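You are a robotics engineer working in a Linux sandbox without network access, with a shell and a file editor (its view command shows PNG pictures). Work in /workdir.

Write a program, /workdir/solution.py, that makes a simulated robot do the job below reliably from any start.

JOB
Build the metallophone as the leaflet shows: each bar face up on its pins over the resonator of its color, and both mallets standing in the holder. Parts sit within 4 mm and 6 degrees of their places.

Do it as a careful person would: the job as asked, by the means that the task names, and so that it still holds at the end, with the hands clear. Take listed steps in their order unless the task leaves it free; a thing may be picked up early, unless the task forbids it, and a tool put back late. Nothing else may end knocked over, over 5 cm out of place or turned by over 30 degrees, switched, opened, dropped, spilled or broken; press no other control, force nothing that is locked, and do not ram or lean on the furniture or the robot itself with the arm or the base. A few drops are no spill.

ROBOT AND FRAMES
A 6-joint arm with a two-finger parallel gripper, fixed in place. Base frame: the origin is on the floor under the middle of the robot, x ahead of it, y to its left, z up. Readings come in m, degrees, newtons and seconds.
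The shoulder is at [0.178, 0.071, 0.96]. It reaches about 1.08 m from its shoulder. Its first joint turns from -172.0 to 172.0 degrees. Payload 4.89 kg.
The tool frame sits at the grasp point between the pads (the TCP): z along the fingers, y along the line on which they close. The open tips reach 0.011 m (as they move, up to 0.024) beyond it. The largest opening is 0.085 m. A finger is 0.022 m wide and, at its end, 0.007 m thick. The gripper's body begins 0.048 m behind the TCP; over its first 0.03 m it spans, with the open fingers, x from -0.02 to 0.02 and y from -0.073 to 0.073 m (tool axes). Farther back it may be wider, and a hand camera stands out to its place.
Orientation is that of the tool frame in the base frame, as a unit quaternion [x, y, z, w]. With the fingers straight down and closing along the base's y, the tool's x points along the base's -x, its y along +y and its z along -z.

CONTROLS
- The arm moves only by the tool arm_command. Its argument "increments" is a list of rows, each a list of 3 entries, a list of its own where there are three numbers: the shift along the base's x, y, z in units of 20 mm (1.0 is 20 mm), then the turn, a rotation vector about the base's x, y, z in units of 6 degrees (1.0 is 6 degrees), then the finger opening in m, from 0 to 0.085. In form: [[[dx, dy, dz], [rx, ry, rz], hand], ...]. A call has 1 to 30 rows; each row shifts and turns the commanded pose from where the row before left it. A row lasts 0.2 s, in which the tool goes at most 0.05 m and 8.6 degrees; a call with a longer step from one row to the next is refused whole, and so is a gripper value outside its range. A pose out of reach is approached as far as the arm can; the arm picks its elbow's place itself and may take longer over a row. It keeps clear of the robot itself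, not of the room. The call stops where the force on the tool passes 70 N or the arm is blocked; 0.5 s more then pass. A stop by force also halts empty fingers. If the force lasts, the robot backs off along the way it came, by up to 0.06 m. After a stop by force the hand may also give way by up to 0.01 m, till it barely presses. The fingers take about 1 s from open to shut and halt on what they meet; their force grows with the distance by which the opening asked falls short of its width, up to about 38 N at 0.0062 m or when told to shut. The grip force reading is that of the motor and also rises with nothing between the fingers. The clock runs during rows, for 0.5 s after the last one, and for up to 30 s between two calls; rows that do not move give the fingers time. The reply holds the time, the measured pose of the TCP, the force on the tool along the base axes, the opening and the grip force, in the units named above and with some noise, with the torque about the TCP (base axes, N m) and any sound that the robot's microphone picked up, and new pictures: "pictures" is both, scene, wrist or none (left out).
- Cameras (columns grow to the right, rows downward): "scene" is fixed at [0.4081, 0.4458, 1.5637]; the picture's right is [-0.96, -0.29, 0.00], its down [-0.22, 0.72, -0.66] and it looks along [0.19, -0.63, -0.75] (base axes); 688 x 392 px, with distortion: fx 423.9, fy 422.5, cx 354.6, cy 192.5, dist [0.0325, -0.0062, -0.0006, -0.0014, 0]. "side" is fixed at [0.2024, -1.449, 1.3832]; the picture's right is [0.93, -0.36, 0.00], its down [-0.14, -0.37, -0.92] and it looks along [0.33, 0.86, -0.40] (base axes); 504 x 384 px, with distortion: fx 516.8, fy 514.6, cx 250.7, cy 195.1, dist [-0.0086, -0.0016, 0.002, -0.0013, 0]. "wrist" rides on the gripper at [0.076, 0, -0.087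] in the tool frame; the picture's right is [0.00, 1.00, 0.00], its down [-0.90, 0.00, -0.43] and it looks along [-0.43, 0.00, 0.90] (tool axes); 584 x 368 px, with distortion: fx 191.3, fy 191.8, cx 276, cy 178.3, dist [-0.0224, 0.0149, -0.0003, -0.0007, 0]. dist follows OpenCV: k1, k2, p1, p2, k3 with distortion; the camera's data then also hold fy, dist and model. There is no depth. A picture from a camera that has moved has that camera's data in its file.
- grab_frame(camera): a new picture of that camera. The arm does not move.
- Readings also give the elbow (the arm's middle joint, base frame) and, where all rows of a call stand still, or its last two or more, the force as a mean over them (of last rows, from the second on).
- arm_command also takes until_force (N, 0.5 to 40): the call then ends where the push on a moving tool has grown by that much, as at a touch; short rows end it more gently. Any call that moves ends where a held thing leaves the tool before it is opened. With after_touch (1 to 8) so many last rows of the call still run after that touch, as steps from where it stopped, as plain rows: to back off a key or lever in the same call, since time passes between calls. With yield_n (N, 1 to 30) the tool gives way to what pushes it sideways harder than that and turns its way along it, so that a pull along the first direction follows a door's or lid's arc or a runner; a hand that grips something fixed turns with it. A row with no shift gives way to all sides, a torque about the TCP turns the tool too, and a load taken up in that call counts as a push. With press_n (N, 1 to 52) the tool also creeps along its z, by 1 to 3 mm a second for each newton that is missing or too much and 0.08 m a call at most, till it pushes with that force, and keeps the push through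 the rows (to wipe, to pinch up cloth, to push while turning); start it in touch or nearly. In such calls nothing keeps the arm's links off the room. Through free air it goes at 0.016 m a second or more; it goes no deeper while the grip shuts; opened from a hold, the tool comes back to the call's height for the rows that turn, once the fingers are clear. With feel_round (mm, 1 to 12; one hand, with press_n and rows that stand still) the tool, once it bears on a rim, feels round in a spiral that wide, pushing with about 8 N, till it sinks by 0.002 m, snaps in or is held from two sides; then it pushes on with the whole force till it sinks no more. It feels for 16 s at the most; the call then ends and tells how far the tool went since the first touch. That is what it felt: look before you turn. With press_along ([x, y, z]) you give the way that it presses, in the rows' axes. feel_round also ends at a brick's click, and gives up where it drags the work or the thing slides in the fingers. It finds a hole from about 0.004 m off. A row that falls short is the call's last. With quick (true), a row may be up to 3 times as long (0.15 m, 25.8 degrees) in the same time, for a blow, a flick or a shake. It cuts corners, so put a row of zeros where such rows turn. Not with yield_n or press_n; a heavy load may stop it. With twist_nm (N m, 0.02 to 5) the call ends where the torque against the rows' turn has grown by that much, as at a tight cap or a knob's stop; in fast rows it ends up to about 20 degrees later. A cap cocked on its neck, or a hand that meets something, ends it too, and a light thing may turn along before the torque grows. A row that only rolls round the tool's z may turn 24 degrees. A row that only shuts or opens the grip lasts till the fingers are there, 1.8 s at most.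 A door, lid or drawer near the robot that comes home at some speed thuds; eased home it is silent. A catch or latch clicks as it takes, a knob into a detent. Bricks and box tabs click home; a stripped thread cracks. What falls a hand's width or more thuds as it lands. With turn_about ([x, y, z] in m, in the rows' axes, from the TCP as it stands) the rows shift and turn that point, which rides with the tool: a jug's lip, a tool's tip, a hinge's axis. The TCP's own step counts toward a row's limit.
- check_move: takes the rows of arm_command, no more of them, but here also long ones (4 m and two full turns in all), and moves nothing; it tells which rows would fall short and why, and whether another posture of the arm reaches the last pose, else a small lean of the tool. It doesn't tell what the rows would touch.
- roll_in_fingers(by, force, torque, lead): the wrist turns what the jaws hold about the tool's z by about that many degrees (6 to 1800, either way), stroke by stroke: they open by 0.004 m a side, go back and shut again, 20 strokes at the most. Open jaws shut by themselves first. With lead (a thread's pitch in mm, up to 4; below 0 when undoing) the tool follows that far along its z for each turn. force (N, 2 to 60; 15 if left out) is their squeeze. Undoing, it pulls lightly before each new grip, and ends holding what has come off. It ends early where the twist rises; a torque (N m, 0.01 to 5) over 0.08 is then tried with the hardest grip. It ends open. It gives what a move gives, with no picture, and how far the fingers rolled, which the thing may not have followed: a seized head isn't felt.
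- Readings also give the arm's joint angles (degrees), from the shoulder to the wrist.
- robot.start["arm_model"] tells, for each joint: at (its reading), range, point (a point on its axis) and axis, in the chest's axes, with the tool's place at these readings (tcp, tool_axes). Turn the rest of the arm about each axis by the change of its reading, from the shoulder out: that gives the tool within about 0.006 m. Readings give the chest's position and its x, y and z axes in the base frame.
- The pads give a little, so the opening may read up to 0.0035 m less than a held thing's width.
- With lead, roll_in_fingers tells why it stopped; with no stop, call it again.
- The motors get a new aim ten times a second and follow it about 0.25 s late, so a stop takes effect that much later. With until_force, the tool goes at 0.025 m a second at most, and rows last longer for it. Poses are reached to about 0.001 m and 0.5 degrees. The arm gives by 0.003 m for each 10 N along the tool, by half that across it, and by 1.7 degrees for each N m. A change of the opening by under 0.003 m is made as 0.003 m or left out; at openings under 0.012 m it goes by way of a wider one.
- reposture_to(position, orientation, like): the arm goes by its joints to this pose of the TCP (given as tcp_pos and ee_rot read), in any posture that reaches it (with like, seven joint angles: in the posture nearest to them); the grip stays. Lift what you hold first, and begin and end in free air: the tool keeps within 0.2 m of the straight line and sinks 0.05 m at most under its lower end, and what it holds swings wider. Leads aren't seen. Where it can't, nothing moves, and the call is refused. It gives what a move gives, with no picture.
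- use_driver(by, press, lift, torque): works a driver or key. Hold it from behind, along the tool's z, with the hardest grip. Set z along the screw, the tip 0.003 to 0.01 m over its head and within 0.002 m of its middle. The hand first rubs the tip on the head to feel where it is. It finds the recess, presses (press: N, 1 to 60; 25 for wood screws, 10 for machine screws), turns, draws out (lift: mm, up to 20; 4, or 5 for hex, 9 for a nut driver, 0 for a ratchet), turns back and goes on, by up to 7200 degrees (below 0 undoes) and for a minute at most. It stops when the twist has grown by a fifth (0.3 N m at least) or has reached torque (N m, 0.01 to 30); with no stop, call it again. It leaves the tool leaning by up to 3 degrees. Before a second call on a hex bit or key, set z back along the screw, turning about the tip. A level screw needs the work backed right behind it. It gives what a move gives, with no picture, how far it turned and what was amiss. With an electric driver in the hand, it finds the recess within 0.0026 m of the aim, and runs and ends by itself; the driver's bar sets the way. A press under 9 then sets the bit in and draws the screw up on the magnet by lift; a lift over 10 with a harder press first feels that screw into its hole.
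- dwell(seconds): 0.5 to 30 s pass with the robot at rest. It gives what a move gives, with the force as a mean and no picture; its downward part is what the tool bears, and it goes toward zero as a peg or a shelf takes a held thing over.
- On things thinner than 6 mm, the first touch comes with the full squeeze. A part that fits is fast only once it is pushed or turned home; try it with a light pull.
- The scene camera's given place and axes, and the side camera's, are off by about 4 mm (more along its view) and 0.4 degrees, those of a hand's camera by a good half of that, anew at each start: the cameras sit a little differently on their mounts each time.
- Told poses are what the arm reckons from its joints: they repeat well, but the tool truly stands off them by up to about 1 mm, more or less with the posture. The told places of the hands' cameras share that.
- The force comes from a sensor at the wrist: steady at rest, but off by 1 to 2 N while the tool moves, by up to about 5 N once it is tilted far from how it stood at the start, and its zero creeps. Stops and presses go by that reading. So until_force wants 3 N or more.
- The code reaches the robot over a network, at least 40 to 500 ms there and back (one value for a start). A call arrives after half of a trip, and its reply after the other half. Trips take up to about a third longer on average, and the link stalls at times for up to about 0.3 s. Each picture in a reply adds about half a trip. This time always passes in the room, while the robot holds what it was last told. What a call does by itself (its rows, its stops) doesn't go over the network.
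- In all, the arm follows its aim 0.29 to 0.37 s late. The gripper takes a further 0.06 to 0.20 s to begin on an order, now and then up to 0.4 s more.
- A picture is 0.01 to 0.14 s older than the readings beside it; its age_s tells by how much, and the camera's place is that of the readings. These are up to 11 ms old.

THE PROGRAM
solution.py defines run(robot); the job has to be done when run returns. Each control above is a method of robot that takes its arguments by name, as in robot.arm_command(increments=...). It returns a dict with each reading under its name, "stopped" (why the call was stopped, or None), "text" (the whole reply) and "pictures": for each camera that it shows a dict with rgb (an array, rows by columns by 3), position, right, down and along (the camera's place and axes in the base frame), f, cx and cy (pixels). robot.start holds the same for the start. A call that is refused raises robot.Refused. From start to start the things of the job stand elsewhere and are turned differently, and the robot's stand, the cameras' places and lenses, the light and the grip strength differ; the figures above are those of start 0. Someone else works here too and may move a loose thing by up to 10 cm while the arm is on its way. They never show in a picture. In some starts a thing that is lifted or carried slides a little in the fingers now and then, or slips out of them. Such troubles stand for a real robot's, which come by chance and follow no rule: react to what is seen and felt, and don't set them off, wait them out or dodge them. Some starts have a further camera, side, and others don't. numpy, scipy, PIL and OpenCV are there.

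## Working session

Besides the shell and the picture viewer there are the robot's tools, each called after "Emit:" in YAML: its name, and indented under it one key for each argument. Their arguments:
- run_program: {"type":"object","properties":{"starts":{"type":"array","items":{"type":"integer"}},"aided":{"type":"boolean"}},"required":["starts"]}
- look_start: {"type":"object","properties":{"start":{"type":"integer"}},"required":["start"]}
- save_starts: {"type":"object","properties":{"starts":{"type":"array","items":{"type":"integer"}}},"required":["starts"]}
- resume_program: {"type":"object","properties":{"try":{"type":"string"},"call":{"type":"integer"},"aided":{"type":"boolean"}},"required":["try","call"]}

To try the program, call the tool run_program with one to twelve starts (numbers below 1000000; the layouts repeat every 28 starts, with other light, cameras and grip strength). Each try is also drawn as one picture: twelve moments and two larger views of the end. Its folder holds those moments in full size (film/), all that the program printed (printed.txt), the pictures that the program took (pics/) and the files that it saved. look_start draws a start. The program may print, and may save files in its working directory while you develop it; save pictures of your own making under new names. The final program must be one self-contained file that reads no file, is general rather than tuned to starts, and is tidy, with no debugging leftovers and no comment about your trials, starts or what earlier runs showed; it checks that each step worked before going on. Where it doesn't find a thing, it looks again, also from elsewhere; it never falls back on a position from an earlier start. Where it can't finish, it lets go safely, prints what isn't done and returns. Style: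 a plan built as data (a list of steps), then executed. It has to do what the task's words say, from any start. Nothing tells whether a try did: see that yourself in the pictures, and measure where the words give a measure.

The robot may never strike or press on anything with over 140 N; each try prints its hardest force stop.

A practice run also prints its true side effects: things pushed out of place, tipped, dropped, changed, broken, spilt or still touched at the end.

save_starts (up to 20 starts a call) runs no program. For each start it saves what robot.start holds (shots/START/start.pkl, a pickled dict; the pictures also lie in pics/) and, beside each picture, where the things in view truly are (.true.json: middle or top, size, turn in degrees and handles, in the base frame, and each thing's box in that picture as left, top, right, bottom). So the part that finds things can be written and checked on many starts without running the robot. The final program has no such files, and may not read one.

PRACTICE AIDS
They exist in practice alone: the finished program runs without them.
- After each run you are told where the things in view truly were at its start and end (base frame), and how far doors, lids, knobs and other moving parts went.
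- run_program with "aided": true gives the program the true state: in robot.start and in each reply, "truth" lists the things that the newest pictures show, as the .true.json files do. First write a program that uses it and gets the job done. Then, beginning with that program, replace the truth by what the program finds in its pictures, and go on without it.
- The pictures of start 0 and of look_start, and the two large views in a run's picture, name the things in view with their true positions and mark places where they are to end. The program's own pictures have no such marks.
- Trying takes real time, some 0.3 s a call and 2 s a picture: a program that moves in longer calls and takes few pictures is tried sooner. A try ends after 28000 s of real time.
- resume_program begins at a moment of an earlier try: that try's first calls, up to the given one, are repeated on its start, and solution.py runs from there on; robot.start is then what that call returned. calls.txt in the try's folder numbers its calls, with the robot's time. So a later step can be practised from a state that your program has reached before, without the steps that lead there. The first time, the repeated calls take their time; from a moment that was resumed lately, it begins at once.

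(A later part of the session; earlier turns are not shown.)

```bash
cd /workdir; cat src/d_vision.py src/e_find.py
```

```text
# ---------------------------------------------------------------- pictures and edge fitting

# name: (hue, its tolerance, range of saturation, range of value)
COLOURS = {'red': (5, 9, (0.42, 2), (0.12, 2)), 'orange': (23, 9, (0.52, 2), (0.2, 2)),
           'yellow': (48, 13, (0.45, 2), (0.2, 2)), 'green': (109, 25, (0.22, 2), (0.06, 2)),
           'blue': (217, 20, (0.25, 2), (0.08, 2)), 'purple': (288, 28, (0.18, 2), (0.06, 2)),
           'pink': (338, 18, (0.14, 0.58), (0.2, 2)), 'white': (0, 999, (-1, 0.2), (0.5, 2)),
           'maple': (38, 22, (0.15, 0.7), (0.25, 2)), 'walnut': (24, 11, (0.2, 0.75), (0.1, 0.85)),
           'black': (0, 999, (-1, 2), (-1, 0.33)), 'grey': (0, 999, (-1, 0.3), (0.15, 0.75))}


def blot(mask, pixels):
    hull = cv2.convexHull(np.round(pixels).astype(np.int32))
    cv2.fillConvexPoly(mask, hull, 0)
    cv2.polylines(mask, [hull], True, 0, 4)


class View:
    """A picture with its camera. For the hand's camera, mount is how far it sits off its told place."""

    def __init__(self, picture, mount=None, opening=None):
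        self.rgb = np.asarray(picture['rgb'], np.float32)
        axes = np.array([picture['right'], picture['down'], picture['along']], float).T
        self.told = pose(picture['position'], Rotation.from_matrix(axes).as_matrix())
        self.focal = np.array([picture['f'], picture.get('fy', picture['f'])])
        self.centre = np.array([picture['cx'], picture['cy']])
        self.dist = np.array(picture.get('dist', np.zeros(5)), float)
        self.mount, self.slack = mount, np.eye(4)
        self.clear = np.zeros(self.rgb.shape[:2], np.uint8)
        self.clear[3:-3, 3:-3] = 1
        for corners in [] if opening is None else hand_blocks(opening):
            local = apply(inverse(HAND_CAMERA @ self.mount), corners)
            blot(self.clear, local[:, :2] / np.maximum(local[:, 2:], 5 * MM) * self.focal + self.centre)
        self.free = self.clear

    def leave_out(self, bodies):
        """From now on, ignore what these bodies cover as well as what the hand covers."""
        self.free = self.clear.copy()
        for body in bodies:
            pixels = self.project(apply(body.pose, body.shape.skin))
            if self.shows(pixels).any():
                blot(self.free, pixels[np.abs(pixels - self.centre).max(1) < 450])

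    @property
    def pose(self):
        return self.told @ self.slack if self.mount is None else self.told @ self.slack @ self.mount

    def project(self, points):
        """Pixels of these points; far outside the picture for those that the lens cannot see."""
        T = self.pose
        local = (points - T[:3, 3]) @ T[:3, :3]
        depth = np.maximum(local[..., 2], 1e-4)
        x, y = np.clip(local[..., 0] / depth, -9, 9), np.clip(local[..., 1] / depth, -9, 9)
        k1, k2, p1, p2, k3 = self.dist
        square = x * x + y * y
        bounded = np.minimum(square, 4)
        gain = 1 + bounded * (k1 + bounded * (k2 + bounded * k3))
        u = x * gain + 2 * p1 * x * y + p2 * (square + 2 * x * x)
        v = y * gain + 2 * p2 * x * y + p1 * (square + 2 * y * y)
        return np.where(local[..., 2:] > 1e-3, np.stack([u, v], -1) * self.focal + self.centre, -999.0)

    def cells(self, pixels):
        height, width = self.free.shape
        return np.clip(pixels[..., 1] + 0.5, 0, height - 1).astype(int), np.clip(pixels[..., 0] + 0.5, 0, width - 1).astype(int)

    def shows(self, pixels):
        return self.free[self.cells(pixels)] > 0

    @cached_property
    def likeness(self):
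        """For each named colour, how well each pixel matches it, with the picture's greys made neutral."""
        pixels = self.rgb[self.clear > 0] + 1
        top = pixels.max(1)
        greys = np.r_[pixels[(pixels.min(1) > 0.7 * top) & (top > 50) & (top < 235)], np.ones((99, 3))]
        cast = np.median(greys / greys.mean(1, keepdims=True), 0)
        hue, saturation, value = cv2.split(cv2.cvtColor((self.rgb / cast / 255).astype(np.float32), cv2.COLOR_RGB2HSV))

        def within(amount, low, high):
            return np.clip(np.minimum(amount - low, high - amount) / 0.12 + 0.5, 0, 1)

        glare = 0.3 * (self.rgb.max(2) > 250)
        return {name: np.maximum(np.exp(-(((hue - middle + 180) % 360 - 180) / width) ** 4)
                                 * within(saturation, *saturations) * within(value, *values), glare).astype(np.float16)
                for name, (middle, width, saturations, values) in COLOURS.items()}

    @cached_property
    def edge_gaps(self):
        """For eight directions, how many pixels it is to the nearest edge that runs that way."""
        smooth = cv2.GaussianBlur(self.rgb, (0, 0), 0.7)
        du, dv = cv2.Sobel(smooth, cv2.CV_32F, 1, 0), cv2.Sobel(smooth, cv2.CV_32F, 0, 1)
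        edges = cv2.Canny(du.astype(np.int16), dv.astype(np.int16), 25, 50, L2gradient=True) * self.clear > 0
        doubled = np.arctan2(-2 * np.sum(du * dv, 2), np.sum(dv * dv - du * du, 2))
        return np.array([cv2.distanceTransform(np.uint8(~edges | (np.cos(doubled - k * np.pi / 4) < 0.75)), cv2.DIST_L2, 3)
                         for k in range(8)])

    @cached_property
    def segments(self):
        """The straight edges in the picture, each as the rays to its two ends in the camera's axes."""
        channels = np.clip(self.rgb[..., ::2], 0, 255).astype(np.uint8)
        found = [cv2.createLineSegmentDetector().detect(channel)[0] for channel in cv2.split(channels)]
        ends = np.concatenate([lines for lines in found if lines is not None] + [np.zeros((1, 1, 4))]).reshape(-1, 2, 2)
        lens = np.array([[self.focal[0], 0, self.centre[0]], [0, self.focal[1], self.centre[1]], [0, 0, 1]])
        flat = cv2.undistortPoints(ends.reshape(-1, 1, 2), lens, self.dist).reshape(-1, 2, 2)
        return np.dstack([flat, np.ones((len(flat), 2))])[np.linalg.norm(ends[:, 0] - ends[:, 1], axis=1) > 18]


def sample(image, pixels):
    """The image's values at these pixels, interpolated."""
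    flat = pixels.reshape(-1, 2).astype(np.float32)
    padded = np.pad(flat, ((0, -len(flat) % 256 + 256), (0, 0))).reshape(-1, 256, 2)
    values = cv2.remap(image, padded, None, cv2.INTER_LINEAR, borderMode=cv2.BORDER_REPLICATE)
    return values.reshape(-1, *image.shape[2:])[:len(flat)].reshape(pixels.shape[:-1] + image.shape[2:])


def in_sight(view, body, points, others):
    """Which of these points of the body the view shows, with none of the others in front of them."""
    seen = view.shows(view.project(points))
    for other in others:
        if seen.any() and other is not body and other.pose is not None:
            seen[seen] = ~other.hides(view.pose[:3, 3], points[seen], 0.3 * MM)
    return seen


def visible_edges(view, body, others):
    """The body's edge points that this view shows, in the body's own frame."""
    eye = apply(inverse(body.pose), [view.pose[:3, 3]])[0]
    edges = body.shape.outline(eye)
    seen = (edges.weights > 0) & in_sight(view, body, apply(body.pose, edges.places), others)
    seen[seen] = ~body.shape.hides(eye, edges.places[seen], 0.15 * MM)
    return Outline(*(column[seen] for column in edges))


Match = namedtuple('Match', 'points normals targets weights found')


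def match_edges(view, body, others, reach):
    """For each visible edge point, the picture's edge that lies across it within about reach pixels."""
    edges = visible_edges(view, body, others)
    points = apply(body.pose, edges.places)
    pixels = view.project(points)
    along = view.project(points + 1e-4 * edges.tangents @ body.pose[:3, :3].T) - pixels
    outward = view.project(points + 1e-4 * edges.outs @ body.pose[:3, :3].T) - pixels
    spread = np.linalg.norm(along, axis=1) * 1e4 * np.linalg.norm(points - view.pose[:3, 3], axis=1) / view.focal[0]
    along = unit(along)
    normals = along[:, ::-1] * [1, -1]
    normals *= np.where(np.sum(normals * outward, 1) < 0, -1, 1)[:, None]

    steps = np.arange(-np.ceil(2 * reach) - 3, np.ceil(2 * reach) + 4) / 2
    line = pixels[:, None] + steps[:, None] * normals[:, None]
    profile = sum(sample(view.rgb, line + side * along[:, None]) for side in (-0.8, 0, 0.8)) / 3
    change = profile[:, 3:] + profile[:, 2:-1] - profile[:, 1:-2] - profile[:, :-3]
    steps, light = (steps[1:-2] + steps[2:-1]) / 2, change.mean(2)
    strength = np.sqrt(light ** 2 + 2 * np.sum((change - light[..., None]) ** 2, 2)) / 2
    strength *= np.where(light * edges.tones[:, None] > 0, 0.15, 1)

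    before, here, after = strength[:, :-2], strength[:, 1:-1], strength[:, 2:]
    merit = np.sqrt(here) * np.exp(-(steps[1:-1] / reach) ** 2) * ((here >= before) & (here > after))
    pick = (np.arange(len(points)), merit.argmax(1))
    before, here, after = before[pick], here[pick], after[pick]
    offset = steps[1:-1][pick[1]] + 0.25 * np.clip((after - before) / np.maximum(2 * here - before - after, 1e-6), -1, 1)
    found = np.clip((here - 2.5) / 7, 0, 1) * (merit[pick] > 0)
    return Match(edges.places, normals, pixels + offset[:, None] * normals, edges.weights * np.minimum(spread, 1), found)


def misfit(view, body, match):
    """How many pixels the matched points lie off their edges."""
    return np.sum((view.project(apply(body.pose, match.points)) - match.targets) * match.normals, 1)


def agreement(body, views, others):
    """The share of the body's visible outline that the pictures confirm, and how many points that is of."""
    good = total = 0.0
    for view in views:
        match = match_edges(view, body, others, 2.0)
        ranges = np.linalg.norm(apply(body.pose, match.points) - view.pose[:3, 3], axis=1)
        weights = match.weights * np.minimum(view.focal[0] * 1.3 * MM / ranges, 1) ** 2
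        good += np.sum(weights * match.found * np.exp(-(misfit(view, body, match) / 1.1) ** 2))
        total += weights.sum()
    return good / max(total, 1e-6), total


def spreads(shift, degrees):
    return np.r_[np.broadcast_to(shift, 3) * MM, np.radians(np.broadcast_to(degrees, 3))]


def fit(bodies, views, others, reaches, slack=None, mount=None, pivots=None):
    """Move bodies until their edges lie on those of the pictures.

    bodies maps each body to how far it may be off, along and about its own axes or those of its pivot.
    With slack, each camera may be off by that much, too; with mount, so may the hand camera's seat,
    in all views alike.
    """
    movers = [(body, 'pose', (pivots or {}).get(body, np.eye(4))) for body in bodies]
    movers += [(view, 'slack', np.eye(4)) for view in views if slack is not None]
    starts = [getattr(thing, name) @ pivot for thing, name, pivot in movers]
    priors = list(bodies.values()) + [slack] * (len(movers) - len(bodies)) + ([] if mount is None else [mount])
    stiffness = 1 / np.concatenate(priors) ** 2
    for reach in reaches:
        matches = [(i, body, j, view, match_edges(view, body, others, reach))
                   for (i, body), (j, view) in product(enumerate(bodies), enumerate(views))]
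        for width in (1.0 * reach, 0.6 * reach, 0.4 * reach):
            moved = [step_of(inverse(start) @ getattr(thing, name) @ pivot)
                     for (thing, name, pivot), start in zip(movers, starts)]
            moved += [] if mount is None else [step_of(views[0].mount)]
            hessian, pull = np.diag(stiffness), -stiffness * np.concatenate(moved)
            for i, body, j, view, match in matches:
                if not len(match.points):
                    continue
                points = apply(body.pose, match.points)
                pixels = view.project(points + 1e-5 * np.r_[np.zeros((1, 3)), np.eye(3)][:, None])
                error = np.sum((pixels[0] - match.targets) * match.normals, 1)
                slope = np.sum((pixels[1:] - pixels[0]) * match.normals, 2).T * 1e5
                frames = [(i, body.pose @ movers[i][2], 1)]
                frames += [] if slack is None else [(len(bodies) + j, view.told @ view.slack, -1)]
                frames += [] if mount is None else [(len(movers), view.pose, -1)]
                rows = np.hstack([sign * np.c_[slope @ T[:3, :3], np.cross(points - T[:3, 3], slope) @ T[:3, :3]]
                                  for _, T, sign in frames])
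                index = np.concatenate([6 * k + np.arange(6) for k, _, _ in frames])
                weight = match.weights * match.found / (1 + (error / width) ** 2) ** 2
                hessian[np.ix_(index, index)] += rows.T @ (rows * weight[:, None])
                pull[index] -= rows.T @ (weight * error)
            steps = np.linalg.solve(hessian, pull).reshape(-1, 6)
            for (thing, name, pivot), step in zip(movers, steps):
                setattr(thing, name, getattr(thing, name) @ pivot @ nudge(step) @ inverse(pivot))
            if mount is not None:
                views[0].mount[:] = views[0].mount @ nudge(steps[-1])


# ---------------------------------------------------------------- finding things

def rate(shape, poses, views, others, blur):
    """How well the pictures' edges (to within blur) and colours bear out each of these poses, from 0 to 1."""
    stride = max(1, (len(shape.edges) + len(shape.flanks)) // (24 if blur > 4 * MM else 70)) | 1
    back, totals = inverse(poses), np.zeros((1 + len(shape.colours), 2, len(poses)))
    probes = apply(poses, shape.bounds[0] + np.outer((0, -0.6, 0.6), shape.bounds[1]))
    screens = [other for other in others if isinstance(other, Frame)]
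    for view in views:
        eye = view.pose[:3, 3]
        seen = in_sight(view, None, probes.reshape(-1, 3), screens).reshape(-1, 3).mean(1, keepdims=True)
        some = np.flatnonzero(seen)
        scale = view.focal[0] / np.linalg.norm(probes[some, :1] - eye, axis=2)
        edges = shape.outline(apply(back[some], [eye])[:, 0], stride)
        pixels = view.project(apply(poses[some], edges.places))
        along = view.project(apply(poses[some], edges.places + 1e-4 * edges.tangents)) - pixels
        ways = np.round(np.arctan2(along[..., 1], along[..., 0]) * 8 / np.pi).astype(int) % 8
        gaps = view.edge_gaps[(ways, *view.cells(pixels))] / np.maximum(blur * scale, 1.3)
        cues = [(1 / (1 + gaps ** 2), edges.weights * view.shows(pixels))]
        for colour, spots in shape.colours.items():
            pixels = view.project(apply(poses[some], spots))
            cues.append((view.likeness[colour][view.cells(pixels)], view.shows(pixels)))
        for total, (values, weights) in zip(totals, cues):
            weights = weights * scale * seen[some]
            total[:, some] += np.mean(weights * values, 1), weights.mean(1)
    shares = totals[:, 0] / (totals[:, 1] + 150)
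    return shares[0] * (0.2 + 0.8 * shares[1:].min(0))


def lowest(shape, poses):
    return apply(poses, shape.skin)[..., 2].min(-1)


def along_edges(shape, stance, views, levels, random, count):
    """Poses, with the underside between these levels, that lay a long edge onto a straight edge of a picture."""
    segments = [view.segments[view.shows(view.project(apply(view.pose, view.segments.mean(1))))] for view in views]
    rays = np.concatenate([some @ view.pose[:3, :3].T for view, some in zip(views, segments)])
    eyes = np.concatenate([np.tile(view.pose[:3, 3], (len(some), 1)) for view, some in zip(views, segments)])
    places, tangents = np.hsplit(np.r_[shape.edges[:, :6], shape.flanks[:, :6]], 2)
    places = random.choice(places[np.abs(tangents @ stance[0]) > 0.999], 6 * count) @ stance.T
    heights = random.uniform(*levels, len(places)) + places[:, 2] - lowest(shape, pose(rotation=stance))
    pick = random.integers(len(rays), size=len(places))
    rays, eyes = rays[pick], eyes[pick, None]
    ends = eyes + rays * (heights[:, None, None] - eyes[..., 2:]) / np.minimum(rays[..., 2:], -0.1)
    run = (ends[:, 1] - ends[:, 0]) * random.choice((-1, 1), (len(ends), 1))
    length = np.linalg.norm(run, axis=1) / shape.bounds[1].max()
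    keep = (length < 2.1) & (length > random.uniform(0.1, 0.8, len(run))) & (rays[..., 2].max(1) < -0.1)
    yaw = axes_from(Z, run[keep])
    return pose(ends[keep].mean(1) - (yaw @ places[keep, :, None])[..., 0], yaw @ stance)[:count]


def tube_guesses(shape, views, region, levels, others, random):
    """Poses of a tube that stands, lies or leans on something, where the pictures show most of its colour."""
    grid = np.array(list(product(*(np.arange(low, high, 5 * MM) for low, high in region[:2]), [0])))
    props = np.concatenate([apply(other.pose, other.shape.surface(random, 6000)) for other in others])
    props = random.permutation(props[(props[:, 2] > levels[0] + 15 * MM) & (props[:, 2] < levels[0] + 80 * MM)])
    props = np.resize(props, (40000, 3)) + random.normal(0, 8 * MM, (40000, 3))
    leaning = turn(Z, random.uniform(0, 360, len(props))) @ turn(X, random.uniform(25, 100, len(props)))
    lying = along_edges(shape, turn(Y, 90), views, levels, random, 12000)
    lying = lying @ pose(np.outer(random.normal(0, 12 * MM, len(lying)), Y))
    (colour, spots), = shape.colours.items()
    kept = []
    for poses in (pose(grid), pose(grid[::2], turn(X, 180)), pose(props, leaning), lying):
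        poses = shifted(poses, np.outer(random.uniform(*levels, len(poses)) - lowest(shape, poses), Z))
        poses = poses[possible(shape, poses, region, others)]
        pixels = [view.project(apply(poses, spots[::5])) for view in views]
        shares = [np.sum(view.likeness[colour][view.cells(at)] * view.shows(at), 1) for view, at in zip(views, pixels)]
        seen = [np.sum(view.shows(at), 1) for view, at in zip(views, pixels)]
        kept.append(poses[np.argsort(-np.sum(shares, 0) / (np.sum(seen, 0) + 2))[:12000 if colour == 'white' else 1500]])
    return np.concatenate(kept)


def possible(shape, poses, region, others, closely=False):
    """Which poses lie in the region and cut into none of the other things."""
    low, high = np.transpose(region)
    points = apply(poses, shape.core if closely else shape.core[::len(shape.core) // 6])
    good = np.all((points.mean(1) > low) & (points.mean(1) < high), 1) & (points[..., 2].min(1) > low[2])
    for other in others:
        depth = other.distance(points[good], 4 * MM)
        good[good] = np.mean(depth < 0, 1) < (0.08 if closely else 0.3)
    return good


def best_apart(shape, poses, apart, count):
    """The first of these poses, leaving out those that nearly repeat an earlier one."""
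    middle, half = shape.bounds
    marks = apply(poses, middle + np.outer((-1, 1), half * (half == half.max())))
    kept = []
    for k in range(len(poses)):
        if len(kept) < count and not np.any(np.linalg.norm(marks[kept] - marks[k], axis=2).max(1) < apart):
            kept.append(k)
    return poses[kept]


def support(body, views, others):
    """How well the pictures' edges confirm the body where it is, from 0 to 1."""
    share, count = agreement(body, views, others)
    return share * count / (count + 15)


def quality(body, views, others):
    """The same, counting its colours too."""
    shares = []
    for colour, spots in body.shape.colours.items():
        points = apply(body.pose, spots)
        values = [view.likeness[colour][view.cells(view.project(points[in_sight(view, body, points, others)]))]
                  for view in views]
        shares.append(np.mean(np.concatenate(values + [[0.3]])))
    return support(body, views, others) * min(0.45 + 0.75 * min(shares), 1)


def read_letter(bar, views):
    """Turn the bar's pose end for end if the views show its letter the other way up."""
    glyph = np.zeros((90, 90), np.uint8)
    cv2.putText(glyph, bar.letter, (10, 75), cv2.FONT_HERSHEY_SIMPLEX, 2.5, 255, 10)
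    left, top, width, height = cv2.boundingRect(glyph)
    glyph = np.pad(cv2.resize(glyph[top:top + height, left:left + width], (27, 31)), ((5, 5), (7, 7)))
    glyph = cv2.GaussianBlur(np.float32(glyph), (0, 0), 1.5).ravel()
    points, vote = apply(bar.pose, MM * np.array(list(product(*[np.linspace(10, -10, 41)] * 2, [0])))), 0.0
    for view in views:
        pixels = view.project(points)
        if view.shows(pixels).all():
            patch = sample(view.rgb, pixels).mean(1)
            vote += np.abs(np.array([glyph, glyph[::-1]]) @ unit(patch - patch.mean())) ** 4 @ (1, -1)
    if vote < 0:
        bar.pose = bar.pose @ pose(rotation=turn(Z, 180))


def levelled(body):
    """The body's pose laid exactly into the stance that it is near, and its upward axis; None if there is none."""
    for up in [sign * stance[2] for stance in body.stances for sign in (1, -1)]:
        tilt = np.cross(body.pose[:3, :3] @ up, Z)
        if angle(body.pose[:3, :3] @ up, Z) < 20:
            rotation = Rotation.from_rotvec(unit(tilt) * np.arcsin(np.linalg.norm(tilt))).as_matrix() @ body.pose[:3, :3]
            return pose(body.middle - rotation @ body.shape.bounds[0], rotation), np.abs(up)
    return None


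def lies_flat(body):
    return levelled(body) is not None and angle(body.pose[:3, :3].T @ Z, levelled(body)[0][:3, :3].T @ Z) < 0.5


def search(body, poses, views, region, others, random):
    """Refine these guesses of the body's pose and move it to the best; gives its quality there."""
    shape, (middle, half) = body.shape, body.shape.bounds
    levers = np.sqrt(half @ half - half ** 2)
    for blur, count in ((7 * MM, 60), (5 * MM, 30), (3.5 * MM, 16), (2.5 * MM, 8), (1.5 * MM, 4)):
        poses = poses[possible(shape, poses, region, others)]
        poses = poses[np.argsort(-rate(shape, poses, views, others, blur))[:800]]
        best = best_apart(shape, poses[possible(shape, poses, region, others, True)], 2.5 * blur, count)
        poses = np.repeat(best, 1600 // count, 0)
        steps = random.normal(0, 0.7 * blur, (len(poses), 6)) * (random.random((len(poses), 6)) < 0.5)
        turns = turn(unit(steps[:, 3:] / levers), np.degrees(np.linalg.norm(steps[:, 3:] / levers, axis=1)))
        poses = np.r_[best, poses @ pose(middle + steps[:, :3] * np.where(half > 3 * levers, 3, 1) - turns @ middle, turns)]
    if not len(best):
        return 0.0
    results = [(0.0, None)]
    for view in views:
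        view.leave_out([])
    for body.pose in np.r_[best, best[:1] @ pose(np.outer(body.repeats, X))]:
        fit({body: spreads(5, 8)}, views, others, (4, 2.5, 2))
        trials = [(quality(body, views, others), body.pose)]
        if levelled(body):
            body.pose, up = levelled(body)
            fit({body: spreads(5, 0.02 + 8 * up)}, views, others, (3, 2))
            trials.append((1.1 * quality(body, views, others), body.pose))
        results += [trial for trial in trials if possible(shape, trial[1][None], region, others, True)[0]]
    score, body.pose = max(results, key=lambda result: result[0])
    return score
```

```bash
cd /workdir; cat src/f_arm.py src/g_bench.py src/h_plan.py
```

```text
# ---------------------------------------------------------------- moving the arm

LANDING, DRIFT = 0.3 * MM, 0.8 * MM  # how far a move ends from its aim, and how far the aim strays in a metre of moves


class Trouble(Exception):
    """A step went wrong in a way that a fresh look and another attempt may mend."""


class Arm:
    """The robot's controls in terms of tool poses, which are reckoned as the hand's camera reckons them.

    The robot takes only steps, so aim keeps an estimate of its commanded pose, with doubt as its variance.
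    """

    def __init__(self, robot):
        self.robot, self.reply = robot, robot.start
        self.opening = min(robot.start['gripper_width'], OPEN)
        self.mount, self.offset = np.eye(4), np.zeros(3)
        self.view(robot.start['pictures']['wrist'])
        self.aim, self.doubt = self.pose, LANDING ** 2

    @property
    def pose(self):
        return pose(self.reply['tcp_pos'] + self.offset, Rotation.from_quat(self.reply['ee_rot']).as_matrix())

    @property
    def width(self):
        return self.reply['gripper_width']

    def view(self, picture):
        view = View(picture, self.mount, min(self.width, OPEN))
        view.tool = view.told @ inverse(HAND_CAMERA)
        self.offset = view.tool[:3, 3] - self.reply['tcp_pos']
        dbg('picture', self, view, picture)  #dbg
        return view

    def _send(self, rows, **options):
        self.reply = self.robot.arm_command(increments=rows, **options)
        dbg('sent', self, rows, options)  #dbg
        return self.reply['stopped']

    def follow(self, way, **options):
        """Move through these poses; gives why the arm stopped short, or None."""
        for first in range(0, len(way), 30):
            poses = np.r_[[self.aim], way[first:first + 30]]
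            shifts = np.diff(poses[:, :3, 3], axis=0)
            turns = rotvec(poses[1:, :3, :3] @ np.swapaxes(poses[:-1, :3, :3], 1, 2))
            stopped = self._send([[(a / 0.02).tolist(), (b / 6).tolist(), self.opening] for a, b in zip(shifts, turns)], **options)
            here = self.pose[:3, 3]
            if stopped and 'until_force' in options:  # a touch leaves the aim on the way, as far along as the tool got
                along = np.sum((here - poses[:-1, :3, 3]) * shifts, 1) / (np.sum(shifts ** 2, 1) + 1e-12)
                points = poses[:-1, :3, 3] + np.clip(along, 0, 1)[:, None] * shifts
                row = np.linalg.norm(points - here, axis=1).argmin()
                self.aim = pose(points[row], poses[row + 1, :3, :3])
                return stopped
            if stopped or np.linalg.norm(here - poses[-1, :3, 3]) > 6 * MM:
                self.aim, self.doubt = self.pose, 4 * LANDING ** 2
                return stopped or 'it fell short'
            self.doubt += DRIFT ** 2 * np.linalg.norm(shifts, axis=1).sum()
            trust = self.doubt / (self.doubt + LANDING ** 2)
            dbg('   off', ((here - poses[-1, :3, 3]) * 1e3).round(1), rotvec(self.pose[:3, :3] @ poses[-1, :3, :3].T).round(2))  #dbg
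            self.aim, self.doubt = shifted(poses[-1], trust * (here - poses[-1, :3, 3])), (1 - trust) * self.doubt
        return None

    def go(self, *targets):
        """Move through free air by way of these poses, pausing at each so that no corner is cut."""
        legs = [sweep(a, b, 0.035) for a, b in zip((self.aim,) + targets, targets) if not np.allclose(a, b)]
        stopped = self.follow([tool for leg in legs for tool in [*leg, leg[-1]]][:-1])
        if stopped:
            raise Trouble(f'the arm stopped on its way ({stopped})')

    def feel(self, *legs, force=5.0):
        """Move slowly along legs, each a pose and a length of step; gives whether a touch ended the move early."""
        starts = [self.aim] + [target for target, _ in legs]
        way = np.concatenate([sweep(start, *leg) for start, leg in zip(starts, legs)])
        return self.follow(way, until_force=force) is not None

    def fingers(self, opening):
        self.opening = float(np.clip(opening, 0, OPEN))
        self._send([[[0, 0, 0], [0, 0, 0], self.opening]] * 2)

    def look(self):
        self._send([[[0, 0, 0], [0, 0, 0], self.opening]], pictures='wrist')
        return self.view(self.reply['pictures']['wrist'])


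# ---------------------------------------------------------------- the bench and what lies on it

WORKSPACE = ((0.3, 1.2), (-0.8, 0.6), (0.66, 1.1))
BENCH_HEIGHTS = (0.70, 0.80)
SURE, LIKELY, UNLIKELY = 0.66, 0.48, 0.27
SEATED = 3 * MM
VIEW_SLACK, MOUNT_SLACK = spreads(0.25, 0.04), spreads(3, 0.3)


class Bench:
    """What is known of the things on the table."""

    def __init__(self, parts):
        self.frame, self.mat, self.leaflet, self.parts = Frame(), Mat(), Leaflet(), parts
        self.level = None  # the height of the mat's top
        self.random = np.random.default_rng(0)

    def things(self, *but):
        return [thing for thing in [self.frame, self.mat, self.leaflet] + self.parts
                if thing.pose is not None and thing not in but]

    @property
    def built(self):
        return [self.frame] + [part for part in self.parts if part.seated]

    @property
    def missing(self):
        return [part for part in self.parts if part.pose is None]

    def region(self, middle, half):
        """The space over the table within half of this place."""
        heights = (self.level - (MAT_THICKNESS + 5) * MM, self.level + 0.25)
        return tuple((middle[k] - half[k], middle[k] + half[k]) for k in range(2)) + (heights,)

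    def find(self, body, views, least=LIKELY, region=None, raised=0.0):
        """Search these views for a body that lies on the table, the mat or what is raised this much above it."""
        body.pose, others = None, self.things(body)
        if body is self.frame:
            region, levels = region or WORKSPACE, BENCH_HEIGHTS
        else:
            region = region or self.region(self.frame.pose[:3, 3], (0.36, 0.56))
            levels = self.level + raised + np.array([-MAT_THICKNESS, 9 if isinstance(body, (Bar, Mallet)) else 1]) * MM
        for view in views:
            view.leave_out([part for part in others if isinstance(part, Part) and not part.seated])
        if isinstance(body, Tube):
            guesses = tube_guesses(body.shape, views, region, levels, others, self.random)
        else:
            guesses = np.concatenate([along_edges(body.shape, stance, views, levels, self.random, 16000)
                                      for stance in body.stances])
        score = search(body, guesses, views, region, others, self.random)
        dbg('find', body.name, round(score, 2), body.pose is not None and (body.middle - self.frame.pose[:3, 3]).round(4) * 1e3, body.pose is not None and angle(body.pose[:3, 2], Z).round(1))  #dbg
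        if score < least:
            body.pose = None
        elif body is self.frame:
            self.level = body.pose[2, 3]
        elif isinstance(body, Bar):
            read_letter(body, views)
        return body.pose is not None

    def find_missing(self, views, region=None, raised=0.0):
        """Search for the missing parts; the clear finds come first, as they rule out false ones."""
        for least in (SURE, SURE, (SURE + LIKELY) / 2, LIKELY):
            for part in sorted(self.missing, key=lambda part: [Bar, Rail, Mallet, Tube].index(type(part))):
                self.find(part, views, least, region, raised)

    def refind(self, body, views):
        """Search these views for a body that is within a centimetre or so of where it was."""
        guesses = body.pose @ nudge(self.random.normal(0, spreads(6, 1), (1500, 6)))
        return search(body, guesses, views, WORKSPACE, self.things(body), self.random)

    def calibrate(self, views):
        """Fit the things and the seat of the hand's camera to all these views at once."""
        things = self.things(self.leaflet)
        loose = {thing: spreads(4, 2) for thing in things}
        for thing in things:
            if lies_flat(thing) or levelled(thing) and thing in (self.frame, self.mat):
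                thing.pose, up = levelled(thing)
                loose[thing] = spreads(4, 0.02 + 2 * up)
        fit(loose, views, self.things(), (5, 3), mount=MOUNT_SLACK)
        fit(loose, views, self.things(), (2.5, 2), slack=VIEW_SLACK, mount=MOUNT_SLACK)
        self.level = self.frame.pose[2, 3]
        dbg('calibrated', mmdeg(views[0].mount), self.frame.pose[:3, 3])  #dbg

    def measure(self, part, view):
        """Correct the pose of a loose part from a close view; gives whether the view shows it there."""
        before, others, trials = part.pose, self.things(), []
        fit({part: spreads(1.5, 4)}, [view], others, (6, 4, 2.5, 2))
        trials.append((support(part, [view], others), part.pose))
        if levelled(part):
            up = levelled(part)[1]
            part.pose = shifted(levelled(part)[0], (apply(before, [part.shape.bounds[0]])[0] - part.middle) * Z)
            fit({part: spreads(5 - 4.5 * up, 0.02 + 8 * up)}, [view], others, (4, 2.5, 2))
            trials.append((1.05 * support(part, [view], others), part.pose))
        score, part.pose = max(trials, key=lambda trial: trial[0])
        dbg('measure', part.name, np.round([t[0] for t in trials], 2), mmdeg(inverse(before) @ part.pose))  #dbg
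        if part.letter:
            read_letter(part, [view])
        return score > LIKELY

    def forget_moved(self, views, place, distance):
        """Forget the loose parts near this place that the views should show but do not; gives whether there are any."""
        missing = self.missing
        for part in self.things(self.mat, self.leaflet, *self.built):
            before, others = part.pose, self.things()
            if part.distance(place[None], distance)[0] < distance and agreement(part, views, others)[1] > 20:
                fit({part: spreads(2, 2)}, views, others, (3, 2))
                score = support(part, views, others)
                part.pose = before if score > UNLIKELY else None
                dbg('check', part.name, round(score, 2)) if score < 0.4 else 0  #dbg
        return self.missing != missing

    def built_support(self, views):
        """How well these views confirm the frame and what is seated on it, and how many points that is of."""
        shares, counts = np.transpose([agreement(thing, views, self.things()) for thing in self.built])
        return shares @ counts / (counts.sum() + 15), counts.sum()

    def register(self, view):
        """Move the frame and all that is seated on it to where this view shows them; gives whether it confirms them."""
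        top = apply(self.frame.pose, [FRAME_TOP * MM * Z])[0]
        upright = pose(np.r_[top[:2], self.level], axes_from(Z, self.frame.pose[:3, 0]))
        self.move_built(upright @ inverse(self.frame.pose))
        rigid = {thing: spreads(0.001, 0.001) for thing in self.built}
        fit(rigid, [view], self.things(), (5, 3), slack=spreads(1.5, 0.2))
        fit(rigid, [view], self.things(), (2, 1.5), slack=spreads(0.5, 0.1))
        confirmed = self.built_support([view])[0] > 0.4
        if confirmed:
            self.move_built(view.told @ view.mount @ inverse(view.pose))
        view.slack = np.eye(4)
        dbg('register', mmdeg(inverse(upright) @ self.frame.pose), confirmed)  #dbg
        return confirmed

    def follow_frame(self, views):
        """If these views show that the frame has been moved, search for it and move what is built with it."""
        before, (share, count) = self.frame.pose, self.built_support(views)
        dbg('follow_frame', round(share, 2), round(count))  #dbg
        if share < UNLIKELY and count > 100:
            steps = self.random.normal(0, spreads((50, 50, 0), (0, 0, 8)), (20000, 6))
            score = search(self.frame, before @ nudge(steps), views, WORKSPACE, [self.leaflet], self.random)
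            found, self.frame.pose = self.frame.pose, before
            if score > UNLIKELY:
                self.move_built(found @ inverse(before))

    def move_built(self, motion):
        for thing in self.built:
            thing.pose = motion @ thing.pose

    def seat_of(self, part):
        """Where the part belongs; a bar follows the pins of the two rails."""
        seat = self.frame.pose @ part.seat
        if isinstance(part, Bar):
            pins = np.concatenate([apply(rail.pose, np.outer(Rail.PINS * MM, X) + FELT_TOP * MM * Z)
                                   for rail in self.parts if isinstance(rail, Rail)])
            ends = np.array([pins[np.linalg.norm(pins - key, axis=1).argmin()] for key in apply(seat, part.keys)])
            seat = pose(ends.mean(0) + BAR_THICKNESS * MM * seat[:3, 2], axes_from(seat[:3, 2], ends[1] - ends[0]))
        return seat

    def sits(self, part, views):
        """Check whether these views show the part in its seat; if not, it counts as missing."""
        part.pose = seat = self.seat_of(part)
        fit({part: spreads(1, 1.5)}, views, self.things(), (3, 2, 1.5))
        miss = np.linalg.norm(apply(part.pose, part.keys) - apply(seat, part.keys), axis=1).max()
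        part.seated = miss < SEATED and support(part, views, self.things()) > (LIKELY + SURE) / 2
        dbg('verify', part.name, round(support(part, views, self.things()), 2), round(miss * 1e3, 1), mmdeg(inverse(seat) @ part.pose), part.seated)  #dbg
        part.pose = seat if part.seated else None
        if part.seated:
            fit({part: spreads((0.3, 0.3, 0.01), (0.01, 0.01, 0.2))}, views, self.things(), (2, 1.5))
        return part.seated


# ---------------------------------------------------------------- choosing grips and ways

STAND_OFF = 0.05
TRAVEL_HEIGHT = 0.1
DETOUR = 8.0  # the cost from which on it pays to look for a better way
SPARES = 7 * MM, 4 * MM  # by how much each finger stands clear of a part, where there is room and where there is little

# The part is taken with grip.tools[take], and brought with grip.tools[leave] to a rest or, if that is None, its seat.
Carry = namedtuple('Carry', 'cost grip take leave rest drop')


def backed(tools, distance):
    return shifted(tools, -distance * tools[..., :3, 2])


def crowding(bench, middles, radii, obstacles):
    """A cost that grows as these sets of balls come near the obstacles or the table; infinite where they touch."""
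    gaps = [middles[..., 2] - bench.level + MAT_THICKNESS * MM]
    gaps += [obstacle.distance(middles, radii + 0.02) for obstacle in obstacles]
    gaps = (np.array(gaps) - radii).min(-1)
    return np.where(gaps.min(0) > 0.5 * MM, np.sum(np.exp(-gaps / (4 * MM)) - np.exp(-5), 0), np.inf)


def access(bench, part, at, hold, spare=SPARES[1]):
    """For each variant of a grip, the cost of taking or leaving the part at this pose, or at each of these."""
    tools = at[..., None, :, :] @ hold.tools
    above = shifted(backed(tools, STAND_OFF), 0.04 * Z)
    cost = np.where(np.isfinite(strain(above)), strain(tools), np.inf)
    worst = np.zeros(cost.shape)
    for way in (tools, backed(tools, 0.012), backed(tools, 0.03), above):
        able = np.isfinite(cost + worst)
        if able.any():
            balls = robot_balls(way[able], hold.width + 2 * spare)
            worst[able] = np.maximum(worst[able], crowding(bench, *balls, bench.things(part)))
    for miss in part.misses:
        cost += 3 * np.exp(-np.sum(((tools - miss)[..., :3, :] / (1, 1, 0.3, 0.015)) ** 2, (-1, -2)))
    return cost + worst + hold.cost / 2


def letting_go(bench, part, at, hold, longest):
    """For each variant of a grip, the cost of leaving the part at this pose or these, and how far above it is let go."""
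    drops = np.arange(1.5 * MM, longest, 3.5 * MM)
    costs = np.array([access(bench, part, shifted(at, drop * Z), hold) + (drop / 0.012) ** 2 for drop in drops])
    return costs.min(0), drops[costs.argmin(0)]


def resting_poses(bench, part):
    """Poses in which the part can lie free on the strip of mat in front of the frame."""
    poses = []
    for rest, yaw in product(part.rests, range(0, 360, 30)):
        rotation = bench.frame.pose[:3, :3] @ turn(Z, yaw) @ rest
        places = apply(bench.frame.pose, list(product(np.arange(-0.2, -0.07, 0.015), np.arange(-0.16, 0.17, 0.04), [0])))
        some = pose(places - rotation @ part.shape.bounds[0], rotation)
        some = shifted(some, np.outer(bench.level - lowest(part.shape, some), Z))
        points = np.concatenate([apply(some, part.shape.skin[::3]) + rise * Z for rise in (0, 0.05, 0.09)], 1)
        inside = np.abs(apply(inverse(bench.mat.pose), points))[..., :2].max(1)
        room = np.min([thing.distance(points, 0.06).min(1) for thing in bench.things(part, bench.mat)], 0)
        room = np.minimum(room, 2 * (bench.mat.shape.bounds[1][1] - inside[:, 1]))
        room[inside[:, 0] > 0.24] = 0
        if room.max() > 6 * MM:
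            poses.append(some[room.argmax()])
    return np.array(poses).reshape(-1, 4, 4)


def pair(hold, at, takes, goal, leaves, reversal=0.0):
    """The cheapest variants to take and to leave a part with, counting the wrist's turn and the part's reversal."""
    rolls = posture(at @ hold.tools).roll[:, None] - posture(goal @ hold.tools).roll
    costs = takes[:, None] + leaves + np.abs(rolls) / 900 + reversal * (1 - np.eye(len(takes)))
    return (costs.min(), hold, *np.unravel_index(costs.argmin(), costs.shape))


def choose_carry(bench, part, takes):
    """The cheapest way to bring the part to its seat, or to a rest from which it can be taken there.

    takes lists the grips to choose from, each with what it costs to take the part with its variants.
    """
    takes = sorted([take for take in takes if np.isfinite(take[1]).any()], key=lambda take: take[1].min())
    best, seat = Carry(np.inf, *[None] * 5), bench.seat_of(part)
    for hold, costs in takes:
        if hold.final and costs.min() < best.cost:
            leaves, drops = letting_go(bench, part, seat, hold, part.longest_drop)
            way = pair(hold, part.pose, costs, seat, leaves, DETOUR if part.letter else 0)
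            best = min(best, Carry(*way, None, drops[way[3]]), key=lambda carry: carry.cost)
    if takes and best.cost > DETOUR:
        rests = resting_poses(bench, part)
        onward = np.full(len(rests), 2.0 * DETOUR)
        for hold in part.grips:
            costs = access(bench, part, rests, hold).min(1)
            if hold.final and hold.cost < AWKWARD and np.any(costs < onward):
                onward = np.minimum(onward, costs + letting_go(bench, part, seat, hold, part.longest_drop)[0].min())
        for hold, costs in takes[:12] if len(rests) else []:
            leaves, drops = letting_go(bench, part, rests, hold, 13 * MM)
            leaves += onward[:, None] + 1
            rest = leaves.min(1).argmin()
            way = pair(hold, part.pose, costs, rests[rest], leaves[rest])
            best = min(best, Carry(*way, rests[rest], drops[rest, way[3]]), key=lambda carry: carry.cost)
    return best


def choose_take(bench, part):
    """The best carry for a loose part, and by how much each finger is to stand clear of it."""
    options = []
    for limit, spare in product((AWKWARD, np.inf), SPARES):
        takes = [(hold, access(bench, part, part.pose, hold, spare)) for hold in part.grips if hold.cost < limit]
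        options.append((choose_carry(bench, part, takes), spare))
        if options[-1][0].cost < DETOUR:
            break
    return min(options, key=lambda option: option[0].cost - option[1] / (2 * MM))


def rising(tool, rise):
    """Poses that raise the tool: straight up as far as the arm reaches, and from there on drawn toward it."""
    inward = unit((SHOULDER - tool[:3, 3]) * (X + Y))
    options = shifted(tool, np.linspace(0, max(rise, 0), 8)[:, None, None] * Z + np.outer(np.arange(25) * 4 * MM, inward))
    pulls = np.argmax(posture(options).span < LONGEST_SPAN, 1)
    return ([options[np.argmax(pulls > 0) - 1, 0]] if pulls[-1] and not pulls[0] else []) + [options[-1, pulls[-1]]]


def route(bench, start, end, opening, part=None):
    """Poses to pass from start to end: up, across at the lowest height that is clear of everything, and down."""
    held = np.zeros((0, 3)) if part is None else apply(inverse(start) @ part.pose, part.shape.skin[::2])
    routes = []
    for height in np.arange(TRAVEL_HEIGHT, 0.3, 0.02):
        up, down = (rising(tool, bench.level + height - apply(tool, np.r_[held, [0.024 * Z]])[:, 2].min()) for tool in (start, end))
        way = sweep(up[-1], down[-1], 0.015)
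        middles, radii = robot_balls(way, opening)
        balls = np.concatenate([middles, apply(way, held)], 1), np.r_[radii, np.zeros(len(held))] + 8 * MM
        cost = crowding(bench, *balls, bench.things(part)).max() + (0 if np.isfinite(strain(way)).all() else 50)
        routes.append((min(cost, 100) + height, up + down[::-1] + [end]))
        if cost < 0.3:
            break
    return min(routes, key=lambda option: option[0])[1]


def viewpoint(bench, target, yaw, tilt, distance):
    """A tool pose from which the hand's camera looks at the target, leaning outward as far as the reach needs."""
    outward = unit(np.cross(target - SHOULDER, Z))
    for extra, farther in product(range(0, 46, 9), (0, 0.04, 0.08)):
        rotation = turn(outward, extra) @ turn(Z, yaw) @ tilted(tilt)
        tool = pose(target - rotation @ (HAND_CAMERA[:3, 3] + (distance + farther) * unit(Z - 0.14 * X)), rotation)
        if np.isfinite(strain(tool)) and posture(tool).span < 0.785:
            if bench.frame.pose is None or crowding(bench, *robot_balls(tool, OPEN), bench.things()) < 0.1:
                return tool
    return None
```

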